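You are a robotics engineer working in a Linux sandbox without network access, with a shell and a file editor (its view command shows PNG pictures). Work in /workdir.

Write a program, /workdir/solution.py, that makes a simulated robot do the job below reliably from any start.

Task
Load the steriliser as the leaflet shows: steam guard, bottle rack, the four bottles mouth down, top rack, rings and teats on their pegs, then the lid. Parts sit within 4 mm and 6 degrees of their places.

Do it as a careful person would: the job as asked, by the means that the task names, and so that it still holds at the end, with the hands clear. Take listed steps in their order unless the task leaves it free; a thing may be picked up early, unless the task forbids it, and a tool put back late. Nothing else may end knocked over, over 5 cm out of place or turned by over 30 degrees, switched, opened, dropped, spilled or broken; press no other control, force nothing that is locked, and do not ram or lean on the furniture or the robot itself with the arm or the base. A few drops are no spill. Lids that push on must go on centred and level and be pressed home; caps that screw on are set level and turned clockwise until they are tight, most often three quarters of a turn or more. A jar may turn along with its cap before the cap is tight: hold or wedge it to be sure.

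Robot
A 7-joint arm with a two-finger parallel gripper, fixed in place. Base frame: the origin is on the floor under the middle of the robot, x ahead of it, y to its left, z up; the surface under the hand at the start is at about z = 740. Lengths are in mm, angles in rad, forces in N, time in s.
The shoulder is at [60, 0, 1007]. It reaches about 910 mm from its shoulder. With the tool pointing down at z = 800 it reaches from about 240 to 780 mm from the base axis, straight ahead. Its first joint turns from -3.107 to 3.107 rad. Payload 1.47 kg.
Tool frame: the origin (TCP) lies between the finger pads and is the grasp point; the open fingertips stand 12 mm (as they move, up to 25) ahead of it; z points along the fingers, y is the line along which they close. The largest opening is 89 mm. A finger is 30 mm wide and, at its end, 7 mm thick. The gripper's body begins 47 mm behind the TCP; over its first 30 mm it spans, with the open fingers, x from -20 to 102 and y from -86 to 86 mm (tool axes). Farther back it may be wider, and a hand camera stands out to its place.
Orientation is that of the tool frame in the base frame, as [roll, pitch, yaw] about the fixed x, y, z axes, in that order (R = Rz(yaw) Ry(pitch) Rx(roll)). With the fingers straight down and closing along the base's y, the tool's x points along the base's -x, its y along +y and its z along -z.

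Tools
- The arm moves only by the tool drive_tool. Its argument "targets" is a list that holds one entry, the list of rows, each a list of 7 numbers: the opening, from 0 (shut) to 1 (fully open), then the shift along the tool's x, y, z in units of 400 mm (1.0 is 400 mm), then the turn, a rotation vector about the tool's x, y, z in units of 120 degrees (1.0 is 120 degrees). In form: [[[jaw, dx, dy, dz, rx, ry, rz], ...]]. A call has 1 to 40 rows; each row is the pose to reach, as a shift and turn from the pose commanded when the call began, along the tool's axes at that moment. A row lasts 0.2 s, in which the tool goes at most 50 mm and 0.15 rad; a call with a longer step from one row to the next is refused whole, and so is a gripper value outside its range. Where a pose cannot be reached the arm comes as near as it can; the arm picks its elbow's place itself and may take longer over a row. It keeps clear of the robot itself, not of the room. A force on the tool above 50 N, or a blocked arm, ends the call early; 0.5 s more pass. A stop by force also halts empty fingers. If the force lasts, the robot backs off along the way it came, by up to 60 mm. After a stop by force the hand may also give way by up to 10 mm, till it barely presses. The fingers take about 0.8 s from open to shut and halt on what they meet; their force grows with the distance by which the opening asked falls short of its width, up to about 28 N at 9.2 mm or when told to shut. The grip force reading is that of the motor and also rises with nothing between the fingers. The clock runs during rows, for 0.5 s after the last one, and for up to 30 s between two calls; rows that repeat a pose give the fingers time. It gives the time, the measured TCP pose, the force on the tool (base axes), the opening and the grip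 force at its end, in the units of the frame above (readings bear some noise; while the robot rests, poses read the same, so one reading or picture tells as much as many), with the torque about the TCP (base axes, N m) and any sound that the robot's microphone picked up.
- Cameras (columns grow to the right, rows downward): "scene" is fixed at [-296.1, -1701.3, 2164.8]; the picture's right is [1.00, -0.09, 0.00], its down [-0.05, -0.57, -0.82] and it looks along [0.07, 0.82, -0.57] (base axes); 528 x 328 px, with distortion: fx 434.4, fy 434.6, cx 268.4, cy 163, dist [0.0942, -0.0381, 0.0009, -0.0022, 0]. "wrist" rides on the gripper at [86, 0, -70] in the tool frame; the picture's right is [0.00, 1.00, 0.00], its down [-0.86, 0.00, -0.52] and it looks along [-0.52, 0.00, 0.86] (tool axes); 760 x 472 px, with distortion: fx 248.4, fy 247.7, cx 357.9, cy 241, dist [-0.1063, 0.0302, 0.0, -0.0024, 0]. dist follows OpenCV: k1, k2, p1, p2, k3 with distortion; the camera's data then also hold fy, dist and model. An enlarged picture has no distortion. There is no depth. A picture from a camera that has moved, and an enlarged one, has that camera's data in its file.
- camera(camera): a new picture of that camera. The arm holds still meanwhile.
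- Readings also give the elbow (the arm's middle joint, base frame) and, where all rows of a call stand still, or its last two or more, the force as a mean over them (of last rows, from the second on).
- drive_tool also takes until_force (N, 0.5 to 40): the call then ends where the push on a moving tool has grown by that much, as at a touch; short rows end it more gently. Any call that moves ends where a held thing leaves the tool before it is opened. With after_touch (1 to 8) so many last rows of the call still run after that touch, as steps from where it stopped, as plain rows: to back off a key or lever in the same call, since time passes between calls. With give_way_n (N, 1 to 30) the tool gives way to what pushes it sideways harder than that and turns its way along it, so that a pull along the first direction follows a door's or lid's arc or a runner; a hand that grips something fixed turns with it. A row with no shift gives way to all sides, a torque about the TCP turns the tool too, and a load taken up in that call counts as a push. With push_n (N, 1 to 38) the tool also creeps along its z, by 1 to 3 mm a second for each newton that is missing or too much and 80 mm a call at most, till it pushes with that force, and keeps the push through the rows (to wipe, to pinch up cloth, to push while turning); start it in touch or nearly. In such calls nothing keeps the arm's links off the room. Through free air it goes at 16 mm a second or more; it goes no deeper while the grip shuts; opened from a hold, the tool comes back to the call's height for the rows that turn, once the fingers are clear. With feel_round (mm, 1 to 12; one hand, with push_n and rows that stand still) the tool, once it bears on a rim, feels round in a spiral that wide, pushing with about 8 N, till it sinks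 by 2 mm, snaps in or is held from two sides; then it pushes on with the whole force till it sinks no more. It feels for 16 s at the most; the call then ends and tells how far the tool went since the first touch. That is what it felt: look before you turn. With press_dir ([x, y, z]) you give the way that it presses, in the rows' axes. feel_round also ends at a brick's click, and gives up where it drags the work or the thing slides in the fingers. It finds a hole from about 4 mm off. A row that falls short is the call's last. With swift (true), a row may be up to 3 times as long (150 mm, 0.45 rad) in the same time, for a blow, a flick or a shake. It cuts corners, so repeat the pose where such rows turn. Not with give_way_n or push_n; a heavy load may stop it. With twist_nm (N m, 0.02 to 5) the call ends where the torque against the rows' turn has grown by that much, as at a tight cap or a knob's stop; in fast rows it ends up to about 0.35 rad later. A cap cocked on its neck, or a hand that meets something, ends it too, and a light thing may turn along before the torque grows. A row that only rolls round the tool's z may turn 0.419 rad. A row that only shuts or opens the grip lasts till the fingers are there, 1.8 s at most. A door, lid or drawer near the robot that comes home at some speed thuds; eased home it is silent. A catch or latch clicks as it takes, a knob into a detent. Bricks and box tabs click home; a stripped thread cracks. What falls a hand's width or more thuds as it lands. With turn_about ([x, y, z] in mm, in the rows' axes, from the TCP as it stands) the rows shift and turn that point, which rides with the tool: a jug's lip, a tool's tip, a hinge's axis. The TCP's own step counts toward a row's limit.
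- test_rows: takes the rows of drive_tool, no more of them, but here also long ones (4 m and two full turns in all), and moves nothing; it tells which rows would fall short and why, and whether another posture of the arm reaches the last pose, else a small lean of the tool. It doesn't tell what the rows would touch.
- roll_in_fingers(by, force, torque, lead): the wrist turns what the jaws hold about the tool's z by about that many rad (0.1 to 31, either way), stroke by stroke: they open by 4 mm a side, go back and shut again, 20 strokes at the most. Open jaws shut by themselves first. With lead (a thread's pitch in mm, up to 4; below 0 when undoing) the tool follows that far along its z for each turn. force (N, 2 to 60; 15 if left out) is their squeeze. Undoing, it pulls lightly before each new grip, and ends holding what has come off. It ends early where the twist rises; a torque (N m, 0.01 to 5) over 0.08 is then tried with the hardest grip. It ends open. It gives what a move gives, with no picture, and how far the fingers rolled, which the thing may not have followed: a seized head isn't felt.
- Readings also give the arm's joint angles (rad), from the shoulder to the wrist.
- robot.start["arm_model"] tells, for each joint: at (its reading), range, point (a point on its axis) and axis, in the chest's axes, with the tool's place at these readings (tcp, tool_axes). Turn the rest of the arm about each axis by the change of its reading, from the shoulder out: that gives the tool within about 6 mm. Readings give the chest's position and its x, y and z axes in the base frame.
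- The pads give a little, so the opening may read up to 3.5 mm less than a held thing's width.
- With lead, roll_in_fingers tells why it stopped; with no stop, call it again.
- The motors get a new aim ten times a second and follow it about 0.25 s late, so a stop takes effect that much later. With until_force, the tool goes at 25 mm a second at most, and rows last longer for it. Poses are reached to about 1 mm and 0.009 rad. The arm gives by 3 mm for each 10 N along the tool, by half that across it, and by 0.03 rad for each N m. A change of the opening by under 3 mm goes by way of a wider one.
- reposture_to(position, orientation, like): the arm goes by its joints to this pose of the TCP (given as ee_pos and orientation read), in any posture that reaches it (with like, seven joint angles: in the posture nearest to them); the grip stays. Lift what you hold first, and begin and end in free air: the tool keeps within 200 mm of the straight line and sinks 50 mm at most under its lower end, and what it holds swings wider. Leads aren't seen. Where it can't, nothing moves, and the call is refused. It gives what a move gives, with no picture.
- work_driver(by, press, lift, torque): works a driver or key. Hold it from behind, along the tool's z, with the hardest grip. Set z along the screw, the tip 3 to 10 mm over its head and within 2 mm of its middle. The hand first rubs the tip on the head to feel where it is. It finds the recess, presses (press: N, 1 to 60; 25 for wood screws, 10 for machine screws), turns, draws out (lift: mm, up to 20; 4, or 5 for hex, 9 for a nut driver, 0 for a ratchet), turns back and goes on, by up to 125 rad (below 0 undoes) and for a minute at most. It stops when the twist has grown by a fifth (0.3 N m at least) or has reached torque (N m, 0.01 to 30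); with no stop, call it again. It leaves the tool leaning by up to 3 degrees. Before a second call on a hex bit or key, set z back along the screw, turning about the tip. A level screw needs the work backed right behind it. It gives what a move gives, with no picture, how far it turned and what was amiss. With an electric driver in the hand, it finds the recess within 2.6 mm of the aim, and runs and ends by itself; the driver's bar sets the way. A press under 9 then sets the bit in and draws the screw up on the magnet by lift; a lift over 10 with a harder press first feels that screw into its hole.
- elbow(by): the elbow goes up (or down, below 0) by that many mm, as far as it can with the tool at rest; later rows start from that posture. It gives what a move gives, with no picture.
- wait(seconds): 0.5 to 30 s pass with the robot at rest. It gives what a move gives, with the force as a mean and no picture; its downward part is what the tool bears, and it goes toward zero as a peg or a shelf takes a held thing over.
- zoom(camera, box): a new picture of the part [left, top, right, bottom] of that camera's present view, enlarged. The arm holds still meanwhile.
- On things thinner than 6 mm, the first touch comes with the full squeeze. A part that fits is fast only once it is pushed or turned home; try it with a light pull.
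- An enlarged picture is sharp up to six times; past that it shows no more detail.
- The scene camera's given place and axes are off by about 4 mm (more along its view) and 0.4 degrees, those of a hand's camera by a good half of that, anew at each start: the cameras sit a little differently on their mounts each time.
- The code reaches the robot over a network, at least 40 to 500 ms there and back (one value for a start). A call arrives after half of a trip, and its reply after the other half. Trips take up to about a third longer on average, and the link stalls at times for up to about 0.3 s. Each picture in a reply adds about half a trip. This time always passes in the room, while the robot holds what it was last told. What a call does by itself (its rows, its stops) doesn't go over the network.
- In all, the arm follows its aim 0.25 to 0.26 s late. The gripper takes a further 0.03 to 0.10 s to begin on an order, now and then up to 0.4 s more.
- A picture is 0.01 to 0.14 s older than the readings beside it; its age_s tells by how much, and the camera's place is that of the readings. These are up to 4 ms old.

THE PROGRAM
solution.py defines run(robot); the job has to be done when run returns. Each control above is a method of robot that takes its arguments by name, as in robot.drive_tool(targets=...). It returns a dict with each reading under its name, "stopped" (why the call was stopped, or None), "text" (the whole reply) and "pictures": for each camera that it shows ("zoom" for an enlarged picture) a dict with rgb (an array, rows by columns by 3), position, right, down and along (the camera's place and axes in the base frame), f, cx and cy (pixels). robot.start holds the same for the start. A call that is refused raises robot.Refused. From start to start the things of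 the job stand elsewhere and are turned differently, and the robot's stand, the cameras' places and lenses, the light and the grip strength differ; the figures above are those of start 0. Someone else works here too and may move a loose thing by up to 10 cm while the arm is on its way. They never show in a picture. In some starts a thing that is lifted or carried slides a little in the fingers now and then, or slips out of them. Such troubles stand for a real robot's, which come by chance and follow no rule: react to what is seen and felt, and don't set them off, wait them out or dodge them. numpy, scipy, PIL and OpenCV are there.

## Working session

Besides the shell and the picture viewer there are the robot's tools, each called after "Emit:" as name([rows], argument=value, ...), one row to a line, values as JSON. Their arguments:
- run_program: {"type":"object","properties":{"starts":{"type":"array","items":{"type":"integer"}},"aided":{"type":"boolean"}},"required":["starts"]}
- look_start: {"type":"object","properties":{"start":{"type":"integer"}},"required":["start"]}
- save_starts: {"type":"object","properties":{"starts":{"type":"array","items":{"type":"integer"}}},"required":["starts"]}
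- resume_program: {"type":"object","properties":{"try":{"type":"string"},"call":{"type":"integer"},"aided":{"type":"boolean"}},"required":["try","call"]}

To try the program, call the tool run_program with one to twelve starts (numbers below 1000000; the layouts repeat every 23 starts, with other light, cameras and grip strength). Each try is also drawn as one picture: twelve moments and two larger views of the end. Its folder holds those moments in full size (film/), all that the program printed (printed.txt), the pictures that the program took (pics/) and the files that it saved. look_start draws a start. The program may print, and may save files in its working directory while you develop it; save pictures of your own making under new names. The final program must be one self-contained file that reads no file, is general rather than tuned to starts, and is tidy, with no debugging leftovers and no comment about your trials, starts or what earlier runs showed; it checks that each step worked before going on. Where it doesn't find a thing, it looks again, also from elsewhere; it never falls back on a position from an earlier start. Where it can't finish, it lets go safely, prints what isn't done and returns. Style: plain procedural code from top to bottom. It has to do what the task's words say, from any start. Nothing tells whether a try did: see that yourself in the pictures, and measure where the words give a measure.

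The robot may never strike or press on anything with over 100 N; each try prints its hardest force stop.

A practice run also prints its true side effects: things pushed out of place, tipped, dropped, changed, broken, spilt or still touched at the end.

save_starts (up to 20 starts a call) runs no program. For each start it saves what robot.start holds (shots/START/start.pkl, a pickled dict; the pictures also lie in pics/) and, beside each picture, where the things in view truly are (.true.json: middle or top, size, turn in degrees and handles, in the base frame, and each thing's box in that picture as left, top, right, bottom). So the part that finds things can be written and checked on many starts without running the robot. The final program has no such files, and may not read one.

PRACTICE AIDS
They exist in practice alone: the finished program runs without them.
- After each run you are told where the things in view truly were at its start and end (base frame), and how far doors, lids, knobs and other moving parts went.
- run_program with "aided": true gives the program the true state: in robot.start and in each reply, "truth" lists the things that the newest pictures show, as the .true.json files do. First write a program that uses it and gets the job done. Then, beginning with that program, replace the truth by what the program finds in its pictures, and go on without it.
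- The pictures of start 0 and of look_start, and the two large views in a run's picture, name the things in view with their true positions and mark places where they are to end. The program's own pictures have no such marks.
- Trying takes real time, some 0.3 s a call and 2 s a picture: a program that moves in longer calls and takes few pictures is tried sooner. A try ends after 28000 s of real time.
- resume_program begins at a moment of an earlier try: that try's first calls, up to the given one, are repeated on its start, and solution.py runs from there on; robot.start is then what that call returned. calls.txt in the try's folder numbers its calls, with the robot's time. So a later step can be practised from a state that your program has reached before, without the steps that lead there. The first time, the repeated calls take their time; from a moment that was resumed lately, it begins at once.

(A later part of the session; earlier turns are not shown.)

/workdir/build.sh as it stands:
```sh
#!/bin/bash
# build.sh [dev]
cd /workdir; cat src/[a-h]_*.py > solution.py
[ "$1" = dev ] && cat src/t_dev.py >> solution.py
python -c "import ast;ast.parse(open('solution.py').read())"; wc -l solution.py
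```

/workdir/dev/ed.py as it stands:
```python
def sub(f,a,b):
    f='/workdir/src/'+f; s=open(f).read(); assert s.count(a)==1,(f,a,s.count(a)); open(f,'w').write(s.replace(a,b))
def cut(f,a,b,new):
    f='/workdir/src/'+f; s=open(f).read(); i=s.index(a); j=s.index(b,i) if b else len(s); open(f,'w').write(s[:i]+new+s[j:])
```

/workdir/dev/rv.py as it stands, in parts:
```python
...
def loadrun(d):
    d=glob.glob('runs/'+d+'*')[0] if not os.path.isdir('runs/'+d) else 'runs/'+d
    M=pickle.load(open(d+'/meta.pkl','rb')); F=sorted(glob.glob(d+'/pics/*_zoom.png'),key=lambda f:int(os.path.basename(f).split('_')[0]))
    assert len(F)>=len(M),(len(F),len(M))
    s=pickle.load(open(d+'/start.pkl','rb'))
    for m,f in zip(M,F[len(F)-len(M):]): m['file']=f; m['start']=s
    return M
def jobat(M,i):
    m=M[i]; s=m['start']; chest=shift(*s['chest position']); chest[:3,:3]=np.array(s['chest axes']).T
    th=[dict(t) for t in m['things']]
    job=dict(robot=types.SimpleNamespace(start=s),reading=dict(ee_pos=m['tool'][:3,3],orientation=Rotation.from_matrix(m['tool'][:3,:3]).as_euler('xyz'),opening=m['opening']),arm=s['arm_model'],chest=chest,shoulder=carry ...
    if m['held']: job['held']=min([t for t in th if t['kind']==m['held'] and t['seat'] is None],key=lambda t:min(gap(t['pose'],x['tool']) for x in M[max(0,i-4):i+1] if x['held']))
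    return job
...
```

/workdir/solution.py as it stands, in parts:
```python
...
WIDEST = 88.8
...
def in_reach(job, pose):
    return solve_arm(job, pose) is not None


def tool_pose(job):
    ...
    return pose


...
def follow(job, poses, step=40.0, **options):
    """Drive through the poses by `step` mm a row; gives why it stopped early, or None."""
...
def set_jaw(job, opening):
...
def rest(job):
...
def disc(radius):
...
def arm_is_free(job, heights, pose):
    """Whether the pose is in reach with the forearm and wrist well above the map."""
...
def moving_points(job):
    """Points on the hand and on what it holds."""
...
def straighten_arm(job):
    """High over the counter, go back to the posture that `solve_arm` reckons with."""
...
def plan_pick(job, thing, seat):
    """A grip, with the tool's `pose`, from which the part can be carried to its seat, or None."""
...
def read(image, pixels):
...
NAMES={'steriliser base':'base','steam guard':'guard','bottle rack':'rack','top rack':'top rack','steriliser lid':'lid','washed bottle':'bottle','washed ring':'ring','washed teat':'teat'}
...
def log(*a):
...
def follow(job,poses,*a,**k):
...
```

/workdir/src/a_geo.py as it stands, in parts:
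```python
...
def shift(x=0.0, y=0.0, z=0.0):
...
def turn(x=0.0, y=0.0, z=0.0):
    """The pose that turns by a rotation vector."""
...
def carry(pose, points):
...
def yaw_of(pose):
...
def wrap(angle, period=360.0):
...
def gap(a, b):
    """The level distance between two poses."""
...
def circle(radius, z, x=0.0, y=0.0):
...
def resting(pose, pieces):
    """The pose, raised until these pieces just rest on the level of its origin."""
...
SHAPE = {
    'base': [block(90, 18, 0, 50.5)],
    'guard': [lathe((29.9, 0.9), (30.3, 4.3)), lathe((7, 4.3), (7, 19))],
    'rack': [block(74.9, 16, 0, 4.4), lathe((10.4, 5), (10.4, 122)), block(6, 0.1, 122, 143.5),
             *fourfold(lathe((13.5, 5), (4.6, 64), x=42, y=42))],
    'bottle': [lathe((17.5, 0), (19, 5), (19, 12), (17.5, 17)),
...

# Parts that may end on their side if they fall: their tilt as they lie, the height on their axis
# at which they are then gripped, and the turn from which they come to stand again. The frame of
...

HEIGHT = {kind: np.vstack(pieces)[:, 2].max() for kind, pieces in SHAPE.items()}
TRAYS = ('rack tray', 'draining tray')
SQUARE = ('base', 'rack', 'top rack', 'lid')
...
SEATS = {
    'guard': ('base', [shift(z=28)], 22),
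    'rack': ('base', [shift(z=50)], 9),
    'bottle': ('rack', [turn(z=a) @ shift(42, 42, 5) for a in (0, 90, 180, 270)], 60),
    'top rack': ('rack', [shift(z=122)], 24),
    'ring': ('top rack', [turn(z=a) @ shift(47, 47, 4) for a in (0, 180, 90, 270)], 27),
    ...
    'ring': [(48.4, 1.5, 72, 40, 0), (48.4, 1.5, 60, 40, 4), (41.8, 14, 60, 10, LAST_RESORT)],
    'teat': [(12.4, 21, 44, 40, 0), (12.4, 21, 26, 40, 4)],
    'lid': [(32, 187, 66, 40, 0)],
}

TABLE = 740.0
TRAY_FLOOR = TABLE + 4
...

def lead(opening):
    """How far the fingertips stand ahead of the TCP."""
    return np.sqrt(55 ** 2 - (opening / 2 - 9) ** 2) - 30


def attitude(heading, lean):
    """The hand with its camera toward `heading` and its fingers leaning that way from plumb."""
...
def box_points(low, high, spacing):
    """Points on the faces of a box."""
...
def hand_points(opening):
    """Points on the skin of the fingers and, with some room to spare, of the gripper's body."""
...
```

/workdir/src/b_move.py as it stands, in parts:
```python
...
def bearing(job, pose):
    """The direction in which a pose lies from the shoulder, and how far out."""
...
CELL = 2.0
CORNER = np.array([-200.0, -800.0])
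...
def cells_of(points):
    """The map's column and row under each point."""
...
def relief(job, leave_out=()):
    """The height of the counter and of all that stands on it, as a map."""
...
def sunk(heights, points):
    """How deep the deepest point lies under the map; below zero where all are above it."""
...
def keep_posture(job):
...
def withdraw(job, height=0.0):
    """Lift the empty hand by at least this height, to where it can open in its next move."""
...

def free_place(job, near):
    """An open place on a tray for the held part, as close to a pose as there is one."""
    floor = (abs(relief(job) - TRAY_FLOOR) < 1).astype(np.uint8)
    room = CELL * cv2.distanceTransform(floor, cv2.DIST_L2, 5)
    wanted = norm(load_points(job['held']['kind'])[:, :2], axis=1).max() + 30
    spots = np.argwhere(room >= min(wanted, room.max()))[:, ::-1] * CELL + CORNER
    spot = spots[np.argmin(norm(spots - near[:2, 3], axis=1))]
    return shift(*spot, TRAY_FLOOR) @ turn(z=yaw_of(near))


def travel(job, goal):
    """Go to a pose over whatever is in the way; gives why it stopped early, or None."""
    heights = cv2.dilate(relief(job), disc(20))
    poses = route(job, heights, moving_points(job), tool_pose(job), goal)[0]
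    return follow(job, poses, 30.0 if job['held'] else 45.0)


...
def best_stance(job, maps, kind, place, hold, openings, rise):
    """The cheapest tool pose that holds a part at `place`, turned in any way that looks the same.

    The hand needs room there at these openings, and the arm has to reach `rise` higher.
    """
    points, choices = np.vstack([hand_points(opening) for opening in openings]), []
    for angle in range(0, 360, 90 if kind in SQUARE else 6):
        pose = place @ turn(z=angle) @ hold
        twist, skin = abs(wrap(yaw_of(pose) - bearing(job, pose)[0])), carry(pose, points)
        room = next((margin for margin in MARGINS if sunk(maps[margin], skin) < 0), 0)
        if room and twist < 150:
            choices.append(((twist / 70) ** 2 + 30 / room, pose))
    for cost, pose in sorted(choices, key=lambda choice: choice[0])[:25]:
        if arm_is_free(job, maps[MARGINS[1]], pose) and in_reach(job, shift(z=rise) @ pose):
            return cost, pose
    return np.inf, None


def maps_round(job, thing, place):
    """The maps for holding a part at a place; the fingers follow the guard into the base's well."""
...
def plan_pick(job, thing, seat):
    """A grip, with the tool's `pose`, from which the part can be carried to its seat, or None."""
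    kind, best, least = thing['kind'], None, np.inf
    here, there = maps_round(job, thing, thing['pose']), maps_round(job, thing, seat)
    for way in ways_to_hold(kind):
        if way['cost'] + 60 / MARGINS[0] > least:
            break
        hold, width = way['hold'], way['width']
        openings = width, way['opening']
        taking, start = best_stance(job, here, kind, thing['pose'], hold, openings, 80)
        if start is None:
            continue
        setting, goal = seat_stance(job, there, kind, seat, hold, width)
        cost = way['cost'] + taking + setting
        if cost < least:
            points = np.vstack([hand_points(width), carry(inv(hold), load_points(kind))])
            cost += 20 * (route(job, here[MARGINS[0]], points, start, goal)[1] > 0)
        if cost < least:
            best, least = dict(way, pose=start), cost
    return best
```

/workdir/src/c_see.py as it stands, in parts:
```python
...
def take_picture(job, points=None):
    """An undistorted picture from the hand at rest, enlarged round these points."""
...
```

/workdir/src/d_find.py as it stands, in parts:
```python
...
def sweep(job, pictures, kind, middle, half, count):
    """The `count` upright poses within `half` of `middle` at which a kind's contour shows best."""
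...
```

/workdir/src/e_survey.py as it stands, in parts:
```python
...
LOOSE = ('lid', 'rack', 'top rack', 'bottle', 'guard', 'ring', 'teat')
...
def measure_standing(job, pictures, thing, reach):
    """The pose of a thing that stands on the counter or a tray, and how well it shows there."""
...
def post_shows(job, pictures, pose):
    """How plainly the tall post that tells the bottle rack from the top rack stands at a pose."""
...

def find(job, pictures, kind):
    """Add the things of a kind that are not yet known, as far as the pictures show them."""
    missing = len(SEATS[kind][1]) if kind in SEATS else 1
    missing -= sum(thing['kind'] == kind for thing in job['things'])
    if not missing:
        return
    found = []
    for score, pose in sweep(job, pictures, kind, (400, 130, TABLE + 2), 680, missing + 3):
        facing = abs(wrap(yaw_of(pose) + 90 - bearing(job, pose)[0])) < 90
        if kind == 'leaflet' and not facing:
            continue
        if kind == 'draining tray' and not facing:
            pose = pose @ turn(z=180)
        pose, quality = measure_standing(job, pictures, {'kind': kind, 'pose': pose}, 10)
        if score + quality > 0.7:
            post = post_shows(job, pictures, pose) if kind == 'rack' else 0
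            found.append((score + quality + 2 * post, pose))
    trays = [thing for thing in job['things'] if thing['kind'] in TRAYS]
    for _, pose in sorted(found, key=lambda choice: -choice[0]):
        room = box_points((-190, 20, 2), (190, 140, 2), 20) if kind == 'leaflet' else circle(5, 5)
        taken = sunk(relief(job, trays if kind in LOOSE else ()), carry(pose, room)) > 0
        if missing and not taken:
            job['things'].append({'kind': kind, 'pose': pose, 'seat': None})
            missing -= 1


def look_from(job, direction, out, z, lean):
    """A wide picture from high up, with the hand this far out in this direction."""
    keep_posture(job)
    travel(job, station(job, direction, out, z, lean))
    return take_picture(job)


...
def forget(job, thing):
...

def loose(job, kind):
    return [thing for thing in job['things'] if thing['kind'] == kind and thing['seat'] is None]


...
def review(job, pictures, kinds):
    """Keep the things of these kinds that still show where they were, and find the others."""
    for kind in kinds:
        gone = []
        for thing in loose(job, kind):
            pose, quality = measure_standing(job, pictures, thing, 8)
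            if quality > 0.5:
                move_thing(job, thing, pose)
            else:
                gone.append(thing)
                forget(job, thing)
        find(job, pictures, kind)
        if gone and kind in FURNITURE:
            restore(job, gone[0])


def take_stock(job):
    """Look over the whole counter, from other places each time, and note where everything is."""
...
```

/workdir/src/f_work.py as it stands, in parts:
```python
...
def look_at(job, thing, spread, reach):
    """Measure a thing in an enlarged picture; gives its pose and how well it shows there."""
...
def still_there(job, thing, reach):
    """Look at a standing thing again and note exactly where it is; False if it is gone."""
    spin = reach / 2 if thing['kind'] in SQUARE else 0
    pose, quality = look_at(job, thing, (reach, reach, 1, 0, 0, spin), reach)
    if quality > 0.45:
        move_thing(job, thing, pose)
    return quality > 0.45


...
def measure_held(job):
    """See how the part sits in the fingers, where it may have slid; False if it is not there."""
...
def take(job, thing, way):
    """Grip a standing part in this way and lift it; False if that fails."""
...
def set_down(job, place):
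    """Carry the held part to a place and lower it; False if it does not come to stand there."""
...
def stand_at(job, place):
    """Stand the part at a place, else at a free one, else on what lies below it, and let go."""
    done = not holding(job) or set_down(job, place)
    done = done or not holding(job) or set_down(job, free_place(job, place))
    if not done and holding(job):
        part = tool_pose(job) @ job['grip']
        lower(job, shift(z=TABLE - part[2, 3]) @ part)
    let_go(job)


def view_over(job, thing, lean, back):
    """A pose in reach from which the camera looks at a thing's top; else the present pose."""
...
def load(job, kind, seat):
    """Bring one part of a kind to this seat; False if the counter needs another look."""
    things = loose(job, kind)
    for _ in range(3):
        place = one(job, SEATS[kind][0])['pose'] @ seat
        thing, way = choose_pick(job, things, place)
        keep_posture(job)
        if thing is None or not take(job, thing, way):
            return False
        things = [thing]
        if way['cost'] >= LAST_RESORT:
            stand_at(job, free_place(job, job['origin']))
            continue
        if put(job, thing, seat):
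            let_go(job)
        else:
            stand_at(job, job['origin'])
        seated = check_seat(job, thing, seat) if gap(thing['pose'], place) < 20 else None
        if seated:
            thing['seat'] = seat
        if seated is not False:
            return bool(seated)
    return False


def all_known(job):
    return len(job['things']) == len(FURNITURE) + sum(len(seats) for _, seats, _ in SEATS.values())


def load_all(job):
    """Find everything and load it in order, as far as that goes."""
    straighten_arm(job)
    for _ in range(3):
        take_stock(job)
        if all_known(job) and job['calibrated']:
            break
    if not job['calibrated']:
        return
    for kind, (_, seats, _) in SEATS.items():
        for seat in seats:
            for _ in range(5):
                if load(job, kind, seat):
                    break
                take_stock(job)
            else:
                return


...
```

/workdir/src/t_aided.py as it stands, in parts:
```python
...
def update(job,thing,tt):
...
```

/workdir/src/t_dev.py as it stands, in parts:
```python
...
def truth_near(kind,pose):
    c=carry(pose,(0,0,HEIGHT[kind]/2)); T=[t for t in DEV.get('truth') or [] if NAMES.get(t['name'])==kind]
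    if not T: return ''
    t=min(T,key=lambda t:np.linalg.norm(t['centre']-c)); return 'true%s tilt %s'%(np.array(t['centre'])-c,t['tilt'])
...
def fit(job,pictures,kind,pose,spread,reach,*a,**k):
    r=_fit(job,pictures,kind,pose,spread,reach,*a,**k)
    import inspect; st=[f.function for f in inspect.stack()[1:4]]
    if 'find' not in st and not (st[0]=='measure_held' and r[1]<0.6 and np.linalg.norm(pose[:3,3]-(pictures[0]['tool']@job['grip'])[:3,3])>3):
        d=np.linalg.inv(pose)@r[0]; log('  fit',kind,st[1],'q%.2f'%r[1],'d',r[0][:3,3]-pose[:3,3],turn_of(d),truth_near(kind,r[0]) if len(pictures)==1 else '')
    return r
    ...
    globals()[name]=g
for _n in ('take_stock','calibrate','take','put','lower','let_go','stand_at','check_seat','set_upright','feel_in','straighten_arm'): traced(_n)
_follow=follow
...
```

```bash
cd /workdir/dev; python --version; python - <<'E'
from ed import *
cut('a_geo.py','# Parts that may end on their side','HEIGHT = {kind','''# Parts that may end on their side if they fall: their tilt as they lie, and the point of their
# axis that is then gripped. The frame of a lying part is under that point, with x toward its top.
TIPPED = {'bottle': (90, 86), 'ring': (90, 6.5), 'teat': (110, 3.5)}
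LYING = {'lying ' + kind: resting(turn(y=tilt) @ shift(z=-height), SHAPE[kind])
         for kind, (tilt, height) in TIPPED.items()}
SHAPE.update({'lying ' + kind: [carry(LYING['lying ' + kind], piece) for piece in SHAPE[kind]]
              for kind in TIPPED})

''')
sub('a_geo.py',"""    'teat': [(12.4, 21, 44, 40, 0), (12.4, 21, 26, 40, 4)],
    'lid': [(32, 187, 66, 40, 0)],
}
""","""    'teat': [(12.4, 19, 44, 40, 0), (12.4, 19, 26, 40, 4)],
    'lid': [(32, 187, 66, 40, 0)],
}

# The grip on a lying part: its width, how far the pads reach past the axis, and the turn after
# which the part comes to stand when it is let go.
RIGHTING = {'bottle': (50, 15, 90), 'ring': (48.4, 8, 65), 'teat': (29.6, 4, 85)}
""")
sub('a_geo.py','''def lead(opening):''','''def postures(kind):
    return (kind, 'lying ' + kind) if kind in TIPPED else (kind,)


def lead(opening):''')
cut('b_move.py','def free_place','def travel','''def free_places(job, thing, near):
    """Open places for a part on the trays, by their distance from a pose."""
    floor = (abs(relief(job, [thing]) - TRAY_FLOOR) < 1).astype(np.uint8)
    room = CELL * cv2.distanceTransform(floor, cv2.DIST_L2, 5)[::10, ::10]
    wanted = max(55, np.ptp(np.vstack(SHAPE[thing['kind']])[:, 1]) * 0.75)
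    spots = np.argwhere(room >= min(wanted, room.max()))[:, ::-1] * 10 * CELL + CORNER
    places = [shift(*spot, TRAY_FLOOR) @ turn(z=yaw_of(near)) for spot in spots]
    return sorted(places, key=lambda place: gap(place, near))


''')
sub('b_move.py',"range(0, 360, 90 if kind in SQUARE else 6)","range(0, 360, 360 if kind in LYING else 90 if kind in SQUARE else 6)")
sub('b_move.py','''            best, least = dict(way, pose=start), cost
    return best
''','''            best, least = dict(way, pose=start), cost
    return best


def ways_to_right(kind):
    """The grips on a lying part; `upright` is its frame's pose over the place where it is let go."""
    (width, depth, angle), lying = RIGHTING[kind], 'lying ' + kind
    axis = shift(*carry(LYING[lying], (0, 0, TIPPED[kind][1])))
    ways = []
    for heading, lean in ((0, -20), (0, -30), (180, 50), (180, 60), (180, 40), (0, -10)):
        hold = axis @ attitude(heading, lean) @ shift(7, 0, depth - lead(width))
        tips = carry(hold, [(x, 0, lead(width) + 1) for x in (-15.5, 15.5)])
        upright = resting(turn(y=-angle) @ inv(axis), [*SHAPE[lying], tips])
        ways += [{'hold': hold, 'upright': upright, 'width': width, 'lowest': 0,
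                  'opening': width + spare} for spare in (26, 13)]
    return ways


def plan_righting(job, thing, kind):
    """A grip on a lying part, with the tool's `pose` there and its `goal` over a free place."""
    maps, places = maps_round(job, thing, thing['pose']), free_places(job, thing, thing['pose'])
    for way in ways_to_right(kind):
        hold, openings = way['hold'], (way['width'], way['opening'])
        start = best_stance(job, maps, thing['kind'], thing['pose'], hold, openings, 80)[1]
        if start is None:
            continue
        stances = [best_stance(job, maps, kind, place, way['upright'] @ hold, openings, 180)
                   for place in places[::len(places) // 30 + 1]]
        goal = min(stances, key=lambda stance: stance[0])[1]
        if goal is not None:
            return dict(way, pose=start, goal=goal)
    return None
''')
cut('e_survey.py','def find(job','def look_from','''def sightings(job, pictures, kind, count):
    """Things of a kind that the pictures may show, each with how sure that is."""
    found = []
    for score, pose in sweep(job, pictures, kind, (400, 130, TABLE + 2), 680, count):
        facing = abs(wrap(yaw_of(pose) + 90 - bearing(job, pose)[0])) < 90
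        if kind == 'leaflet' and not facing:
            continue
        if kind == 'draining tray' and not facing:
            pose = pose @ turn(z=180)
        pose, quality = measure_standing(job, pictures, {'kind': kind, 'pose': pose}, 10)
        if score + quality > (1 if kind in LYING else 0.7):
            post = post_shows(job, pictures, pose) if kind == 'rack' else 0
            found.append((score + quality + 2 * post, {'kind': kind, 'pose': pose, 'seat': None}))
    return found


def find(job, pictures, kind):
    """Add the things of a kind that are not yet known; False if the pictures do not show them."""
    missing = len(SEATS[kind][1]) if kind in SEATS else 1
    missing -= sum(thing['kind'] in postures(kind) for thing in job['things'])
    if not missing:
        return True
    found = sightings(job, pictures, kind, missing + 3)
    if kind in TIPPED and job['rounds'] > 1:
        found += sightings(job, pictures, 'lying ' + kind, missing + 5)
    trays = [thing for thing in job['things'] if thing['kind'] in TRAYS]
    room = box_points((-190, 20, 2), (190, 140, 2), 20) if kind == 'leaflet' else circle(5, 5)
    for _, thing in sorted(found, key=lambda choice: -choice[0]):
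        taken = sunk(relief(job, trays if kind in LOOSE else ()), carry(thing['pose'], room)) > 0
        if missing and not taken:
            job['things'].append(thing)
            missing -= 1
    return not missing


''')
sub('e_survey.py','''def loose(job, kind):
    return [thing for thing in job['things'] if thing['kind'] == kind and thing['seat'] is None]''','''def loose(job, *kinds):
    return [thing for thing in job['things'] if thing['kind'] in kinds and thing['seat'] is None]''')
sub('e_survey.py',"        for thing in loose(job, kind):","        for thing in loose(job, *postures(kind)):")
sub('f_work.py','''    spin = reach / 2 if thing['kind'] in SQUARE else 0
    pose, quality = look_at(job, thing, (reach, reach, 1, 0, 0, spin), reach)
''','''    spin = reach / 2 if thing['kind'] in SQUARE else 0
    rest_of_it = (2, 0, 4, reach) if thing['kind'] in LYING else (1, 0, 0, spin)
    pose, quality = look_at(job, thing, (reach, reach, *rest_of_it), reach)
'''.replace('rest_of_it','freedom'))
sub('f_work.py',"set_down(job, free_place(job, place))","set_down(job, free_places(job, job['held'], place)[0])")
sub('f_work.py',"stand_at(job, free_place(job, job['origin']))","stand_at(job, free_places(job, thing, job['origin'])[0])")
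sub('f_work.py','''def all_known''','''def look_closely(job, thing, kind):
    """See from close by whether a part stands or lies, and note it anew."""
    travel(job, view_over(job, thing, 31, 200 + HEIGHT[kind] / 2))
    picture = take_picture(job, carry(thing['pose'], circle(HEIGHT[kind] + 20, 0)))
    count = len(job['things'])
    forget(job, thing)
    find(job, [picture], kind)
    if len(job['things']) < count:
        job['things'].append(thing)


def set_upright(job, thing, kind):
    """Take a part that lies on its side, turn the hand in the air, and stand it at a free place."""
    way = plan_righting(job, thing, kind)
    keep_posture(job)
    if way and take(job, thing, way):
        thing['kind'], job['grip'] = kind, job['grip'] @ inv(way['upright'])
        travel(job, shift(z=180) @ way['goal'])
        measure_held(job)
        stand_at(job, way['goal'] @ inv(way['upright'] @ way['hold']))
        withdraw(job, 100)


def recover(job, kind):
    """Find out anew where everything is, and stand up parts of this kind that have tipped over."""
    take_stock(job)
    if kind in TIPPED:
        for thing in loose(job, *postures(kind)):
            look_closely(job, thing, kind)
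        for thing in loose(job, 'lying ' + kind):
            set_upright(job, thing, kind)


def all_known''')
sub('f_work.py','''                    break
                take_stock(job)
            else:''','''                    break
                recover(job, kind)
            else:''')
sub('t_dev.py',"'set_upright',","'set_upright','look_closely',")
sub('t_dev.py',"""    c=carry(pose,(0,0,HEIGHT[kind]/2)); T=""","""    if kind in LYING: pose=pose@LYING[kind]; kind=kind[6:]
    c=carry(pose,(0,0,HEIGHT[kind]/2)); T=""")
sub('t_dev.py',"if 'find' not in st and","if 'find' not in st and 'sightings' not in st and")
E
grep -n "measure_held(job)" ../src/f_work.py
```

```text
Python 3.13.15
25:def measure_held(job):
83:    if not follow(job, [lifted], 10) and measure_held(job):
157:        if travel(job, shift(z=entry + 12) @ place @ inv(job['grip'])) or not measure_held(job):
170:        if not measure_held(job):
276:        measure_held(job)
```

```bash
cd /workdir/dev; python - <<'E'
from ed import *
cut('f_work.py','def set_upright','def all_known','''def set_upright(job, thing, kind):
    """Take a part that lies on its side, turn the hand in the air, and stand it at a free place."""
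    way = plan_righting(job, thing, kind)
    keep_posture(job)
    if way and take(job, thing, way):
        travel(job, shift(z=180) @ way['goal'])
        measure_held(job)
        thing['kind'], job['grip'] = kind, job['grip'] @ inv(way['upright'])
        stand_at(job, way['goal'] @ inv(way['upright'] @ way['hold']))
        withdraw(job, 100)


def recover(job, kind):
    """Find out anew where everything is, and stand up a part of this kind that has tipped over."""
    take_stock(job)
    if kind in TIPPED:
        for thing in loose(job, *postures(kind)):
            look_closely(job, thing, kind)
        if loose(job, 'lying ' + kind):
            set_upright(job, loose(job, 'lying ' + kind)[0], kind)
            take_stock(job)


''')
E
cd ..; cat > src/t_tip.py <<'E'


# ================================================================ dev: tip parts on purpose, then recover
import random
def tip(job, rnd):
    th=job['held']; kind=th['kind']; T=tool_pose(job); P=T@job['grip']; angle={'bottle':28,'teat':75,'ring':80}[kind]
    places=free_places(job,th,P); heights=relief(job)
    for _ in range(400):
        spot=job['origin'] if rnd.random()<0.3 and kind!='bottle' else rnd.choice(places); a=rnd.uniform(0,360)
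        G=shift(*spot[:3,3])@turn(z=a)@turn(y=angle)@turn(z=rnd.choice((0,180))+rnd.uniform(-30,30)+yaw_of(job['grip'])*0)@turn(z=-yaw_of(inv(job['grip'])))@inv(job['grip'])
        G=shift(z=max(0,sunk(heights,carry(G,moving_points(job)))+4))@G
        low=carry(G@job['grip'],np.vstack(SHAPE[kind]))[:,2].min()-spot[2,3]
        if low<(14 if _<300 else 45) and abs(wrap(yaw_of(G)-bearing(job,G)[0]))<140 and arm_is_free(job,cv2.dilate(heights,disc(13)),G) and in_reach(job,shift(z=180)@G): break
    else: log('NO TIP'); stand_at(job,job['origin']); return
    travel(job,shift(z=180)@G); follow(job,[G],20); set_jaw(job,job['way']['width']+25); rest(job); job['held']=None; follow(job,[shift(z=180)@G],20); job['jaw']=WIDEST
    log('TIP',kind,G[:3,3],'heading',a,'low',low)
def lying_truth(job,kind):
    return [(t['centre'],t['tilt']) for t in DEV.get('truth') or [] if NAMES.get(t['name'])==kind and t['tilt']>3]
def load_all(job):
    straighten_arm(job); take_stock(job); rnd=random.Random(int(job['reading']['time_s']*10))
    for kind in KINDS:
        th=rnd.choice(loose(job,kind)); way=plan_pick(job,th,th['pose']); keep_posture(job)
        if way and take(job,th,way):
            tip(job,rnd); forget(job,th)
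            for _ in range(2):
                recover(job,kind); log('STATE',[(t['kind'],t['pose'][:2,3].round()) for t in loose(job,*postures(kind))])
                if len(loose(job,kind))==4: break
KINDS=('teat','bottle','ring','teat')
E
./build.sh dev; cat src/t_tip.py >> solution.py; python -c "import ast;ast.parse(open('solution.py').read())"; awk 'length>100' src/[a-f]_*.py
```

```text
1481 solution.py
    """The grips on a lying part; `upright` is its frame's pose over the place where it is let go."""
```

Emit:
run_program(starts=[46,47], aided=true)

```text
start 46: the program ran to its end; ended at 1089 s after 640 calls; force stops 0; side effects: none; picture: runs/028_start46/film.png
truly, at the start (base frame, mm): steriliser base middle [518.0, 214.0, 769.0], turned -86.0 degrees; steam guard middle [618.0, 390.0, 753.0], turned -120.0 degrees; bottle rack middle [405.0, 453.0, 817.0], turned -95.0 degrees; top rack middle [422.0, 628.0, 761.0], turned -95.0 degrees; steriliser lid middle [605.0, 598.0, 848.0], turned -95.0 degrees; washed bottle middle [689.0, 119.0, 796.0], turned 105.0 degrees; washed ring middle [693.0, -35.0, 750.0], turned -51.0 degrees; washed teat middle [318.0, -83.0, 758.0], turned -100.0 degrees; washed bottle middle [510.0, -135.0, 800.0], turned 153.0 degrees; washed ring middle [347.0, 141.0, 750.0], turned 79.0 degrees; washed teat middle [327.0, -142.0, 758.0], turned -65.0 degrees; washed bottle middle [472.0, -330.0, 796.0], turned 151.0 degrees; washed ring middle [687.0, -297.0, 750.0], turned 135.0 degrees; washed teat middle [722.0, -111.0, 758.0], turned 143.0 degrees; washed bottle middle [340.0, -1.0, 796.0], turned -113.0 degrees; washed ring middle [725.0, -202.0, 750.0], turned 128.0 degrees
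truly, at the end (base frame, mm): steriliser base middle [518.0, 214.0, 769.0], turned -86.0 degrees; steam guard middle [618.0, 390.0, 753.0], turned -120.0 degrees; bottle rack middle [405.0, 453.0, 817.0], turned -95.0 degrees; top rack middle [422.0, 628.0, 761.0], turned -95.0 degrees; steriliser lid middle [605.0, 598.0, 848.0], turned -95.0 degrees; washed bottle middle [689.0, 119.0, 796.0], turned 105.0 degrees; washed ring middle [693.0, -35.0, 750.0], turned -51.0 degrees; washed bottle middle [429.0, -18.0, 769.0], turned 65.0 degrees; washed ring middle [347.0, 141.0, 750.0], turned 79.0 degrees; washed teat middle [559.0, 457.0, 762.0], turned -142.0 degrees; washed bottle middle [472.0, -330.0, 796.0], turned 151.0 degrees; washed ring middle [687.0, -297.0, 750.0], turned 135.0 degrees; washed teat middle [722.0, -111.0, 758.0], turned 143.0 degrees; washed bottle middle [340.0, -1.0, 796.0], turned -113.0 degrees; washed ring middle [453.0, -142.0, 754.0], turned 82.0 degrees; washed teat middle [418.0, 31.0, 762.0], turned -44.0 degrees
Not done: guard (0 of 1 loaded)
Not done: rack (0 of 1 loaded)
Not done: bottle (0 of 4 loaded)
Not done: top rack (0 of 1 loaded)
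Not done: ring (0 of 4 loaded)
Not done: teat (0 of 4 loaded)
Not done: lid (0 of 1 loaded)

start 47: the program ran to its end; ended at 1056 s after 591 calls; force stops 0; side effects: none; picture: runs/028_start47/film.png
truly, at the start (base frame, mm): steriliser base middle [660.0, 161.0, 769.0], turned 100.0 degrees; steam guard middle [608.0, 364.0, 753.0], turned 86.0 degrees; bottle rack middle [468.0, 387.0, 817.0], turned -90.0 degrees; top rack middle [468.0, 563.0, 761.0], turned -90.0 degrees; steriliser lid middle [653.0, 550.0, 848.0], turned -90.0 degrees; washed bottle middle [410.0, 101.0, 796.0], turned -25.0 degrees; washed ring middle [393.0, 189.0, 750.0], turned -35.0 degrees; washed teat middle [575.0, -121.0, 762.0], turned -22.0 degrees; washed bottle middle [385.0, -5.0, 796.0], turned -16.0 degrees; washed ring middle [482.0, -89.0, 754.0], turned -130.0 degrees; washed teat middle [726.0, -193.0, 758.0], turned -24.0 degrees; washed bottle middle [382.0, -274.0, 796.0], turned -63.0 degrees; washed ring middle [751.0, -64.0, 750.0], turned -67.0 degrees; washed teat middle [797.0, -268.0, 758.0], turned 83.0 degrees; washed bottle middle [601.0, -350.0, 796.0], turned 112.0 degrees; washed ring middle [484.0, -367.0, 750.0], turned -145.0 degrees
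truly, at the end (base frame, mm): steriliser base middle [660.0, 161.0, 769.0], turned 100.0 degrees; steam guard middle [608.0, 364.0, 753.0], turned 86.0 degrees; bottle rack middle [468.0, 387.0, 817.0], turned -90.0 degrees; top rack middle [468.0, 563.0, 761.0], turned -90.0 degrees; steriliser lid middle [653.0, 550.0, 848.0], turned -90.0 degrees; washed bottle middle [410.0, 101.0, 796.0], turned -25.0 degrees; washed ring middle [393.0, 189.0, 750.0], turned -35.0 degrees; washed teat middle [575.0, -121.0, 762.0], turned -22.0 degrees; washed bottle middle [550.0, -89.0, 770.0], turned -32.0 degrees; washed ring middle [445.0, -23.0, 755.0], turned -110.0 degrees; washed teat middle [726.0, -193.0, 758.0], turned -24.0 degrees; washed bottle middle [382.0, -274.0, 796.0], turned -63.0 degrees; washed ring middle [751.0, -64.0, 750.0], turned -67.0 degrees; washed teat middle [835.0, -296.0, 750.0], turned -130.0 degrees; washed bottle middle [601.0, -350.0, 796.0], turned 112.0 degrees; washed ring middle [484.0, -369.0, 750.0], turned -145.0 degrees
Not done: guard (0 of 1 loaded)
Not done: rack (0 of 1 loaded)
Not done: bottle (0 of 4 loaded)
Not done: top rack (0 of 1 loaded)
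Not done: ring (0 of 4 loaded)
Not done: teat (0 of 4 loaded)
Not done: lid (0 of 1 loaded)
```

```bash
cd /workdir; for r in runs/028_*; do echo == $r; grep -v "review\|> take_stock\|< take_stock\|look_closely\|let_go\|calibrate\|> lower" $r/log.txt | cut -c1-200 | sed 's/array//g'; done | head -150
```

```text
== runs/028_start46
   0 #0   p-1  > straighten_arm 
   0 #2   p-1  < straighten_arm None F [-0.1, -0.9, -0.3] op 88.7
  33 #23  p5   > straighten_arm 
  36 #25  p5   < straighten_arm None F [0.5, -0.5, 0.1] op 88.7
  48 #35  p8   > straighten_arm 
  64 #37  p8   < straighten_arm None F [0.1, 1.2, 0.1] op 88.7
  88 #54  p13    fit base g q1.00 d [ 3.2 -2.  -0.1] [0.  0.  0.1] 
  88 #54  p13  > take teat[320.5 -81.7 740. ]
 102 #57  p14    fit teat still_there q0.98 d [-2.1 -1.1 -0.2] [0. 0. 0.] true[-0.4 -0.2  0.2] tilt 0
 104 #60  p15    fit teat still_there q1.00 d [-0.1  0.1 -0.2] [0. 0. 0.] true[-0.3 -0.3  0.4] tilt 0
 110 #66  p16    fit teat still_there q0.95 d [0.2 0.1 0.2] [0. 0. 0.] true[-0.4 -0.4  0.3] tilt 0
 116 #72  p17    fit teat take q1.00 d [-0.4 -0.2  0. ] [-0.1  0.6 -0. ] true[ 0.6 -0.8  0.3] tilt 1
 116 #72  p17  < take True F [0.5, -0.1, -0.6] op 12.1
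 116 #73  p17  TEXT drive_tool each, approached as far as the arm can: row 8 (row 8: joint 2, 4 at its end (1 is at the shoulder); short by 8.0 mm and 0.122 rad) joints allow a turn about the tool's z
 123 #74  p17  SHORT [ 288.3 -111.9  958.5] time_s: 123.4 | ee_pos: [310.3, -94.1, 871.0] | orientation: [-2.918, -0.422, -0.859] | wrist_force: [0.6, 0.0, -0.3] | mean force: [0.21, 0.1, -0.3] | mome
 123 #75  p17  TEXT drive_tool each, approached as far as the arm can: row 1 (row 1: joint 2, 4 at its end (1 is at the shoulder); short by 8.0 mm and 0.105 rad) joints allow a turn about the tool's z
 125 #76  p17  SHORT [ 288.3 -111.9  778.5] time_s: 125.2 | ee_pos: [311.2, -94.1, 871.2] | orientation: [-2.918, -0.423, -0.85] | wrist_force: [-0.6, -0.1, -0.7] | mean force: [0.06, 0.15, -0.11] | m
 125 #77  p17  TEXT drive_tool position: [0.1, 0.0, 1007.1] chest axes: [[1.0, 0.0, 0.0], [0.0, 1.0, 0.0], [0.0, 0.0, 1.0]] heard: thud
 126 #78  p17  TEXT wait position: [0.1, 0.0, 1007.1] chest axes: [[1.0, 0.0, 0.0], [0.0, 1.0, 0.0], [0.0, 0.0, 1.0]] heard: thud
 127 #79  p17  TEXT drive_tool each, approached as far as the arm can: row 1 (row 1: joint 2, 4 at its end (1 is at the shoulder); short by 6.0 mm and 0.105 rad) joints allow a turn about the tool's z
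 129 #80  p17  SHORT [ 288.3 -111.9  958.5] time_s: 129.1 | ee_pos: [311.0, -95.2, 872.1] | orientation: [-2.911, -0.428, -0.845] | wrist_force: [0.2, 0.5, 0.4] | mean force: [0.32, -0.06, -0.03] | mo
 129 #80  p17  TIP teat [ 288.3 -111.9  778.5] heading 224.2566700108803 low 13.349785906261218
 129 #80  p17  > straighten_arm 
 134 #82  p17  < straighten_arm None F [-0.2, -0.4, 1.0] op 88.9
 158 #104 p23  > straighten_arm 
 160 #106 p23  < straighten_arm None F [0.0, -0.7, -0.1] op 88.9
 209 #129 p29  STATE [('teat', ([418.,  29.])), ('teat', ([ 327., -142.])), ('teat', ([ 722., -111.]))]
 209 #129 p29  > straighten_arm 
 221 #132 p29  < straighten_arm None F [-0.3, 0.1, -0.2] op 88.9
 248 #155 p35  > straighten_arm 
 251 #157 p35  < straighten_arm None F [1.0, 0.8, 0.3] op 88.9
 298 #177 p41  STATE [('teat', ([418.,  29.])), ('teat', ([ 327., -142.])), ('teat', ([ 722., -111.]))]
 298 #177 p41  > straighten_arm 
 310 #180 p41  < straighten_arm None F [0.2, 0.0, -0.1] op 88.9
 310 #180 p41  > take bottle[ 510.6 -134.8  744. ]
 314 #184 p42    fit bottle still_there q0.88 d [-0.1  0.1  0. ] [0. 0. 0.] true[-0.5 -0.3 -0. ] tilt 0
 316 #187 p43    fit bottle still_there q0.95 d [-0.6 -0.1 -0.3] [0. 0. 0.] true[ 0.1 -0.1  0.3] tilt 0
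 323 #194 p44    fit bottle still_there q0.90 d [ 0.4 -0.   0.1] [0. 0. 0.] true[-0.3 -0.1  0.2] tilt 0
 329 #200 p45    fit bottle take q0.96 d [-0.3  0.5  0. ] [0.4 0.3 0. ] true[0.4 0.  0.3] tilt 0
 329 #200 p45  < take True F [0.2, 0.3, -0.1] op 49.5
 339 #205 p45  TIP bottle [452.  -21.9 852.3] heading 159.73468190259365 low 4.224265715079241
 425 #251 p58  > set_upright lying bottle[401.9  -5.3 744. ]
 425 #251 p58  < set_upright None F [-0.1, 0.1, -0.4] op 88.9
 464 #279 p66  > straighten_arm 
 466 #281 p66  < straighten_arm None F [-0.4, 0.5, 1.5] op 88.9
 471 #285 p67  STATE [('bottle', ([341.,  -1.])), ('bottle', ([ 473., -329.])), ('bottle', ([688., 120.])), ('lying bottle', ([402.,  -5.]))]
 507 #308 p73  > straighten_arm 
 511 #310 p73  < straighten_arm None F [-1.0, -0.2, -0.1] op 88.9
 570 #335 p80  > set_upright lying bottle[402.1  -5.3 744. ]
 570 #335 p80  < set_upright None F [-0.8, 0.4, 0.1] op 88.9
 605 #357 p86  > straighten_arm 
 607 #359 p86  < straighten_arm None F [0.9, -0.4, 0.1] op 88.9
 620 #370 p89  STATE [('bottle', ([341.,  -1.])), ('bottle', ([ 474., -329.])), ('bottle', ([688., 120.])), ('lying bottle', ([402.,  -5.]))]
 620 #370 p89  > straighten_arm 
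 632 #372 p89  < straighten_arm None F [-0.1, -0.5, 0.8] op 88.9
 632 #372 p89  > take ring[ 724.9 -201.   740. ]
 638 #376 p90    fit ring still_there q1.00 d [ 0.1 -0.6  0.1] [0. 0. 0.] true[ 0.  -0.4 -0.6] tilt 0
 642 #379 p91    fit ring still_there q1.00 d [-0.2 -0.   0.1] [0. 0. 0.] true[ 0.2 -0.3 -0.7] tilt 0
 646 #383 p92    fit ring still_there q0.99 d [ 0.  -0.1 -0. ] [0. 0. 0.] true[ 0.2 -0.2 -0.7] tilt 0
 654 #392 p93    fit ring take q1.00 d [ 0.2 -0.2 -0. ] [0.1 0.  0. ] true[-0.6 -0.1 -0.7] tilt 0
 654 #392 p93  < take True F [0.0, 0.1, 0.4] op 48.5
 668 #398 p93  TIP ring [ 462.5 -135.7  796.7] heading 222.275569857441 low 24.704253481705223
 668 #398 p93  > straighten_arm 
 674 #400 p93  < straighten_arm None F [0.1, -0.4, -0.6] op 88.9
 701 #423 p99  > straighten_arm 
 704 #425 p99  < straighten_arm None F [0.1, -0.4, 0.2] op 88.9
 767 #451 p106 STATE [('ring', ([ 687., -297.])), ('ring', ([693., -35.])), ('ring', ([348., 141.])), ('ring', ([ 453., -144.]))]
 767 #451 p106 > straighten_arm 
 779 #454 p106 < straighten_arm None F [0.0, 0.3, 0.1] op 88.9
 779 #454 p106 > take teat[ 329.7 -142.2  740. ]
 783 #457 p107   fit teat still_there q1.00 d [-2.6  0.3 -0.1] [0. 0. 0.] true[-0.1 -0.1  0.1] tilt 0
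 785 #460 p108   fit teat still_there q1.00 d [-0.2 -0.3 -0.3] [0. 0. 0.] true[0.1 0.2 0.3] tilt 0
 791 #466 p109   fit teat still_there q0.91 d [-0.1  0.   0.1] [0. 0. 0.] true[0.2 0.1 0.2] tilt 0
 796 #471 p110   fit teat take q1.00 d [ 0.1 -0.1 -0.1] [ 0.  -0.3  0. ] true[-0.1  0.4  0.3] tilt 0
 796 #471 p110 < take True F [0.7, 0.1, 1.1] op 12.4
 810 #477 p110 TIP teat [ 311.1 -181.7  772. ] heading 248.6060038232497 low 5.995546501599165
 810 #477 p110 > straighten_arm 
 814 #479 p110 < straighten_arm None F [0.4, 0.1, -0.4] op 88.8
 839 #500 p116 > straighten_arm 
 843 #502 p116 < straighten_arm None F [-0.8, -0.7, 0.1] op 88.8
 893 #524 p122 > set_upright lying teat[ 323.4 -159.2  740. ]
 893 #524 p122 > take lying teat[ 323.4 -159.2  740. ]
 907 #527 p123   fit lying teat still_there q0.90 d [-0.3  0.1 -0.4] [-0.  -0.8 -0.6] true[-0.3  0.5  0. ] tilt 110
 910 #530 p124   fit lying teat still_there q0.85 d [-0.  -0.6  0.2] [ 0.  -0.5 -0. ] true[-0.3  1.  -0.3] tilt 110
 917 #538 p125   fit lying teat still_there q0.95 d [-0.2  0.2 -0. ] [ 0.   0.2 -0. ] true[-0.1  0.8 -0.2] tilt 110
 925 #546 p126   fit lying teat take q1.00 d [-0.2  1.  -0.6] [-0.3  0.7  0. ] true[ 0.2 -1.2  0. ] tilt 109
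 925 #546 p126 < take True F [0.1, 0.0, 0.0] op 28.6
 934 #550 p127   fit lying teat set_upright q0.99 d [ 0.  -0.  -0.3] [-0.1  0.2 -0. ] true[-0.9 -0.   0.4] tilt 26
 934 #550 p127 > stand_at 
 940 #553 p127 < lower -1.5519293049459293 F [0.0, -0.3, 1.2] op 28.6
 943 #555 p127 < stand_at None F [0.2, 0.6, 0.3] op 39.0
 946 #556 p127 < set_upright None F [0.2, -0.6, 0.7] op 88.7
 946 #556 p127 > straighten_arm 
 952 #559 p127 < straighten_arm None F [0.3, 1.1, 0.7] op 88.7
 992 #592 p136 STATE [('teat', ([418.,  30.])), ('teat', ([ 724., -109.])), ('teat', ([559., 458.]))]
 992 #592 p136 > straighten_arm 
1005 #594 p136 < straighten_arm None F [-0.5, -0.3, -1.1] op 88.7
1029 #615 p142 > straighten_arm 
1032 #617 p142 < straighten_arm None F [-0.4, 0.9, 0.4] op 88.7
1080 #639 p148 STATE [('teat', ([418.,  31.])), ('teat', ([ 722., -111.])), ('teat', ([560., 457.]))]
== runs/028_start47
   0 #0   p-1  > straighten_arm 
   0 #2   p-1  < straighten_arm None F [0.5, 1.5, -0.1] op 89.1
  38 #25  p5   > straighten_arm 
  42 #27  p5   < straighten_arm None F [0.4, -0.7, -0.1] op 89.1
  57 #38  p8   > straighten_arm 
  73 #40  p8   < straighten_arm None F [0.8, 0.6, 0.1] op 89.1
 102 #57  p13    fit base g q1.00 d [-2.  -3.5 -0.2] [ 0.   0.  -0.2] 
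 102 #57  p13  > take teat[570.5 -40.2 744. ]
 113 #60  p14    fit teat still_there q1.00 d [ 0.1 -1.  -0.3] [0. 0. 0.] true[  4.4 -79.7   0.3] tilt 0
 118 #64  p15    fit teat still_there q1.00 d [-0.2  0.2 -0.3] [0. 0. 0.] true[  4.5 -80.    0.6] tilt 0
 124 #70  p16    fit teat still_there q0.96 d [ 0.2 -0.1  0.3] [0. 0. 0.] true[  4.4 -79.8   0.3] tilt 0
 134 #80  p17    fit teat take q1.00 d [-0.3  0.2 -0.4] [ 0.6 -0.8  0. ] true[  4.3 -80.  -23.7] tilt 0
 134 #80  p17  < take True F [0.2, -1.1, -0.2] op 11.9
 151 #88  p17  SHORT [ 508.7 -240.9  956.5] time_s: 151.3 | ee_pos: [507.7, -247.4, 949.0] | orientation: [-2.949, -1.344, 1.105] | wrist_force: [0.0, -0.7, 0.8] | mean force: [-0.09, 0.05, -0.06] | m
 151 #88  p17  TIP teat [ 508.7 -240.9  776.5] heading 255.19682710691566 low 6.524329931864713
 171 #104 p21  TEXT drive_tool  out of reach, approached as far as the arm can: row 3 (row 3: the arm would meet the robot's body; short by 12.0 mm and 0.035 rad) joints allow a turn about the tool's 
 174 #105 p21  SHORT [ -14.1  321.6 1150. ] time_s: 174.5 | ee_pos: [68.4, 327.6, 1149.1] | orientation: [-3.136, -0.572, 1.544] | wrist_force: [1.0, -0.4, -0.4] | mean force: [-0.25, -0.04, -0.36] | 
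 183 #111 p23  > straighten_arm 
 188 #113 p23  < straighten_arm None F [0.1, 0.3, 0.4] op 88.1
 243 #137 p30  STATE [('teat', ([ 797., -268.])), ('teat', ([ 575., -121.])), ('teat', ([ 727., -193.])), ('teat', ([ 522., -204.]))]
 243 #137 p30  > straighten_arm 
 254 #139 p30  < straighten_arm None F [0.6, -0.2, 0.1] op 88.1
 254 #139 p30  > take bottle[385.6  -4.9 740. ]
 257 #142 p31    fit bottle still_there q0.88 d [-0.8 -0.8 -0.3] [0. 0. 0.] true[0.2 0.7 0.3] tilt 0
 260 #145 p32    fit bottle still_there q0.86 d [0.4 0.  0.1] [0. 0. 0.] true[-0.2  0.7  0.2] tilt 0
 264 #148 p33    fit bottle still_there q0.86 d [0.4 0.1 0.2] [0. 0. 0.] true[-0.6  0.6  0. ] tilt 0
 277 #159 p34    fit bottle take q0.89 d [-0.5 -0.3 -0.2] [0.2 0.4 0. ] true[-0.4 -0.1  0.5] tilt 0
 277 #159 p34    fit bottle take q0.89 d [-0.5 -0.3  4.8] [0.2 0.4 0. ] true[-0.4 -0.1  0.5] tilt 0
 277 #159 p34  < take True F [0.4, -0.4, -0.4] op 50.1
 290 #165 p34  TIP bottle [518.7 -71.1 851.2] heading 217.40382667815297 low 3.9697318404578255
 316 #184 p40  > straighten_arm 
 319 #186 p40  < straighten_arm None F [-0.5, 0.6, 0.4] op 89.0
 379 #212 p47  > set_upright lying bottle[ 533.9 -113.6  744. ]
 379 #212 p47  < set_upright None F [-1.1, 0.5, 1.1] op 89.0
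 430 #245 p56  STATE [('bottle', ([ 601., -350.])), ('bottle', ([ 382., -273.])), ('bottle', ([409., 101.])), ('lying bottle', ([ 534., -113.]))]
 520 #296 p69  > set_upright lying bottle[ 534.  -113.5  744. ]
 520 #296 p69  < set_upright None F [0.6, 0.7, -0.1] op 89.0
 569 #328 p78  STATE [('bottle', ([ 601., -350.])), ('bottle', ([ 382., -273.])), ('bottle', ([410., 101.])), ('lying bottle', ([ 535., -113.]))]
 569 #328 p78  > take ring[481.1 -88.7 744. ]
 579 #332 p79    fit ring still_there q1.00 d [-0.4 -0.7 -0.2] [0. 0. 0.] true[ 0.2  0.5 -0.3] tilt 0
 582 #335 p80    fit ring still_there q1.00 d [ 0.3 -0.1  0.2] [0. 0. 0.] true[-0.   0.5 -0.5] tilt 0
 587 #339 p81    fit ring still_there q1.00 d [-0.   0.1  0.1] [0. 0. 0.] true[ 0.   0.4 -0.6] tilt 0
 598 #349 p82    fit ring take q0.99 d [-0.5 -0.2 -0.1] [-0.  -0.1 -0. ] true[-0.5  0.2  0.3] tilt 0
 598 #349 p82  < take True F [0.8, -0.2, 0.3] op 48.2
 613 #354 p82  TIP ring [458.1 -30.6 796.3] heading 205.85410533129632 low 23.879255531934064
 613 #354 p82  > straighten_arm 
 617 #356 p82  < straighten_arm None F [-0.6, -0.9, 0.2] op 88.9
 707 #400 p95  STATE [('ring', ([751., -64.])), ('ring', ([393., 189.])), ('ring', ([ 484., -369.])), ('ring', ([444., -25.]))]
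```

```bash
cd /workdir; cat > dev/ly2.py <<'E'
from rv import *
import time
for a in sys.argv[1:]:
    d,i=a.split(':'); M=loadrun(d); job=jobat(M,int(i)); job['jaw']=WIDEST
    for thing in loose(job,*LYING):
        kind=thing['kind'][6:]; print(d,thing['kind'],thing['pose'][:3,3].round(),'yaw %.0f'%yaw_of(thing['pose']),'bearing %.0f out %.0f'%bearing(job,thing['pose']))
        maps, places = maps_round(job, thing, thing['pose']), free_places(job, thing, thing['pose']); print(len(places))
        for way in ways_to_right(kind):
            hold, openings = way['hold'], (way['width'], way['opening']); T=thing['pose']@hold; t0=time.time()
            pts=np.vstack([hand_points(o) for o in openings]); sk=carry(T,pts); c=cells_of(sk); dep=maps[2][c[:,1],c[:,0]]-sk[:,2]
            s=best_stance(job, maps, thing['kind'], thing['pose'], hold, openings, 80)
            st=[best_stance(job, maps, kind, place, way['upright'] @ hold, openings, 180)[0] for place in places[::len(places) // 30 + 1]] if way['opening']-way['width']>20 else [0]
            print('  W %.0f op %.0f twist %.0f'%(np.degrees(np.arcsin(T[2,0])),way['opening'],wrap(yaw_of(T)-bearing(job,T)[0])),'sunk %.1f at'%dep.max(),pts[dep.argmax()].round(),'free',arm_is_free(job,maps[13],T),'pick %.1f'%s[0],'goal %.1f n %d'%(min(st),np.isfinite(st).sum()),'%.0fs'%(time.time()-t0))
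E
export OMP_NUM_THREADS=1; (python dev/ly2.py 028_start46:59 > /tmp/p1.txt 2>&1 & python dev/ly2.py 028_start47:48 > /tmp/p2.txt 2>&1; wait); cat /tmp/p1.txt /tmp/p2.txt; python dev/rv.py "028_start46:58:lying bottle" "028_start47:47:lying bottle" 028_start46:23,24,25,26 && echo ok
```

```text
028_start46 lying bottle [402.  -5. 744.] yaw 156 bearing -1 out 342
35
  W -20 op 76 twist 156 sunk 66.2 at [ 17. -25. -19.] free True pick inf goal 1.5 n 18 2s
  W -20 op 63 twist 156 sunk 66.2 at [ 17. -25. -19.] free True pick inf goal 0.0 n 1 0s
  W -30 op 76 twist 156 sunk 78.0 at [ 17. -25. -11.] free True pick inf goal 1.5 n 18 2s
  W -30 op 63 twist 156 sunk 78.0 at [ 17. -25. -11.] free True pick inf goal 0.0 n 1 0s
  W 50 op 76 twist -23 sunk 68.8 at [-17.  25. -26.] free True pick inf goal 1.5 n 18 2s
  W 50 op 63 twist -23 sunk 68.8 at [-17.  25. -26.] free True pick inf goal 0.0 n 1 0s
  W 60 op 76 twist -24 sunk 74.5 at [-17.  25. -26.] free False pick inf goal 1.5 n 18 2s
  W 60 op 63 twist -24 sunk 74.5 at [-17.  25. -26.] free False pick inf goal 0.0 n 1 0s
  W 40 op 76 twist -23 sunk 58.0 at [-17.  25. -33.] free True pick inf goal 2.0 n 18 3s
  W 40 op 63 twist -23 sunk 58.0 at [-17.  25. -33.] free True pick inf goal 0.0 n 1 0s
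  W -10 op 76 twist 156 sunk 53.9 at [ 17. -25. -26.] free True pick inf goal 1.6 n 18 4s
  W -10 op 63 twist 156 sunk 53.9 at [ 17. -25. -26.] free True pick inf goal 0.0 n 1 0s
028_start47 lying bottle [ 534. -114.  744.] yaw -123 bearing -13 out 487
3
  W -20 op 76 twist -108 sunk 22.0 at [-14. -32.  23.] free True pick inf goal 1.5 n 3 0s
  W -20 op 63 twist -108 sunk 22.0 at [-14. -32.  23.] free True pick inf goal 0.0 n 1 0s
  W -30 op 76 twist -108 sunk 22.2 at [-10. -32.  23.] free True pick inf goal 1.5 n 3 0s
  W -30 op 63 twist -108 sunk 22.2 at [-10. -32.  23.] free True pick inf goal 0.0 n 1 0s
  W 50 op 76 twist 71 sunk 22.2 at [-10.  32.  23.] free True pick inf goal 2.2 n 3 1s
  W 50 op 63 twist 71 sunk 22.2 at [-10.  32.  23.] free True pick inf goal 0.0 n 1 0s
  W 60 op 76 twist 71 sunk 24.5 at [-14.  32.  23.] free False pick inf goal 1.5 n 3 0s
  W 60 op 63 twist 71 sunk 24.5 at [-14.  32.  23.] free False pick inf goal 0.0 n 1 0s
  W 40 op 76 twist 71 sunk 20.6 at [-5. 32. 23.] free True pick inf goal 3.5 n 3 1s
  W 40 op 63 twist 71 sunk 20.6 at [-5. 32. 23.] free True pick inf goal 0.0 n 1 0s
  W -10 op 76 twist -108 sunk 24.0 at [-14. -32.  23.] free True pick inf goal 1.7 n 3 1s
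  W -10 op 63 twist -108 sunk 24.0 at [-14. -32.  23.] free True pick inf goal 0.0 n 1 0s
ok
```

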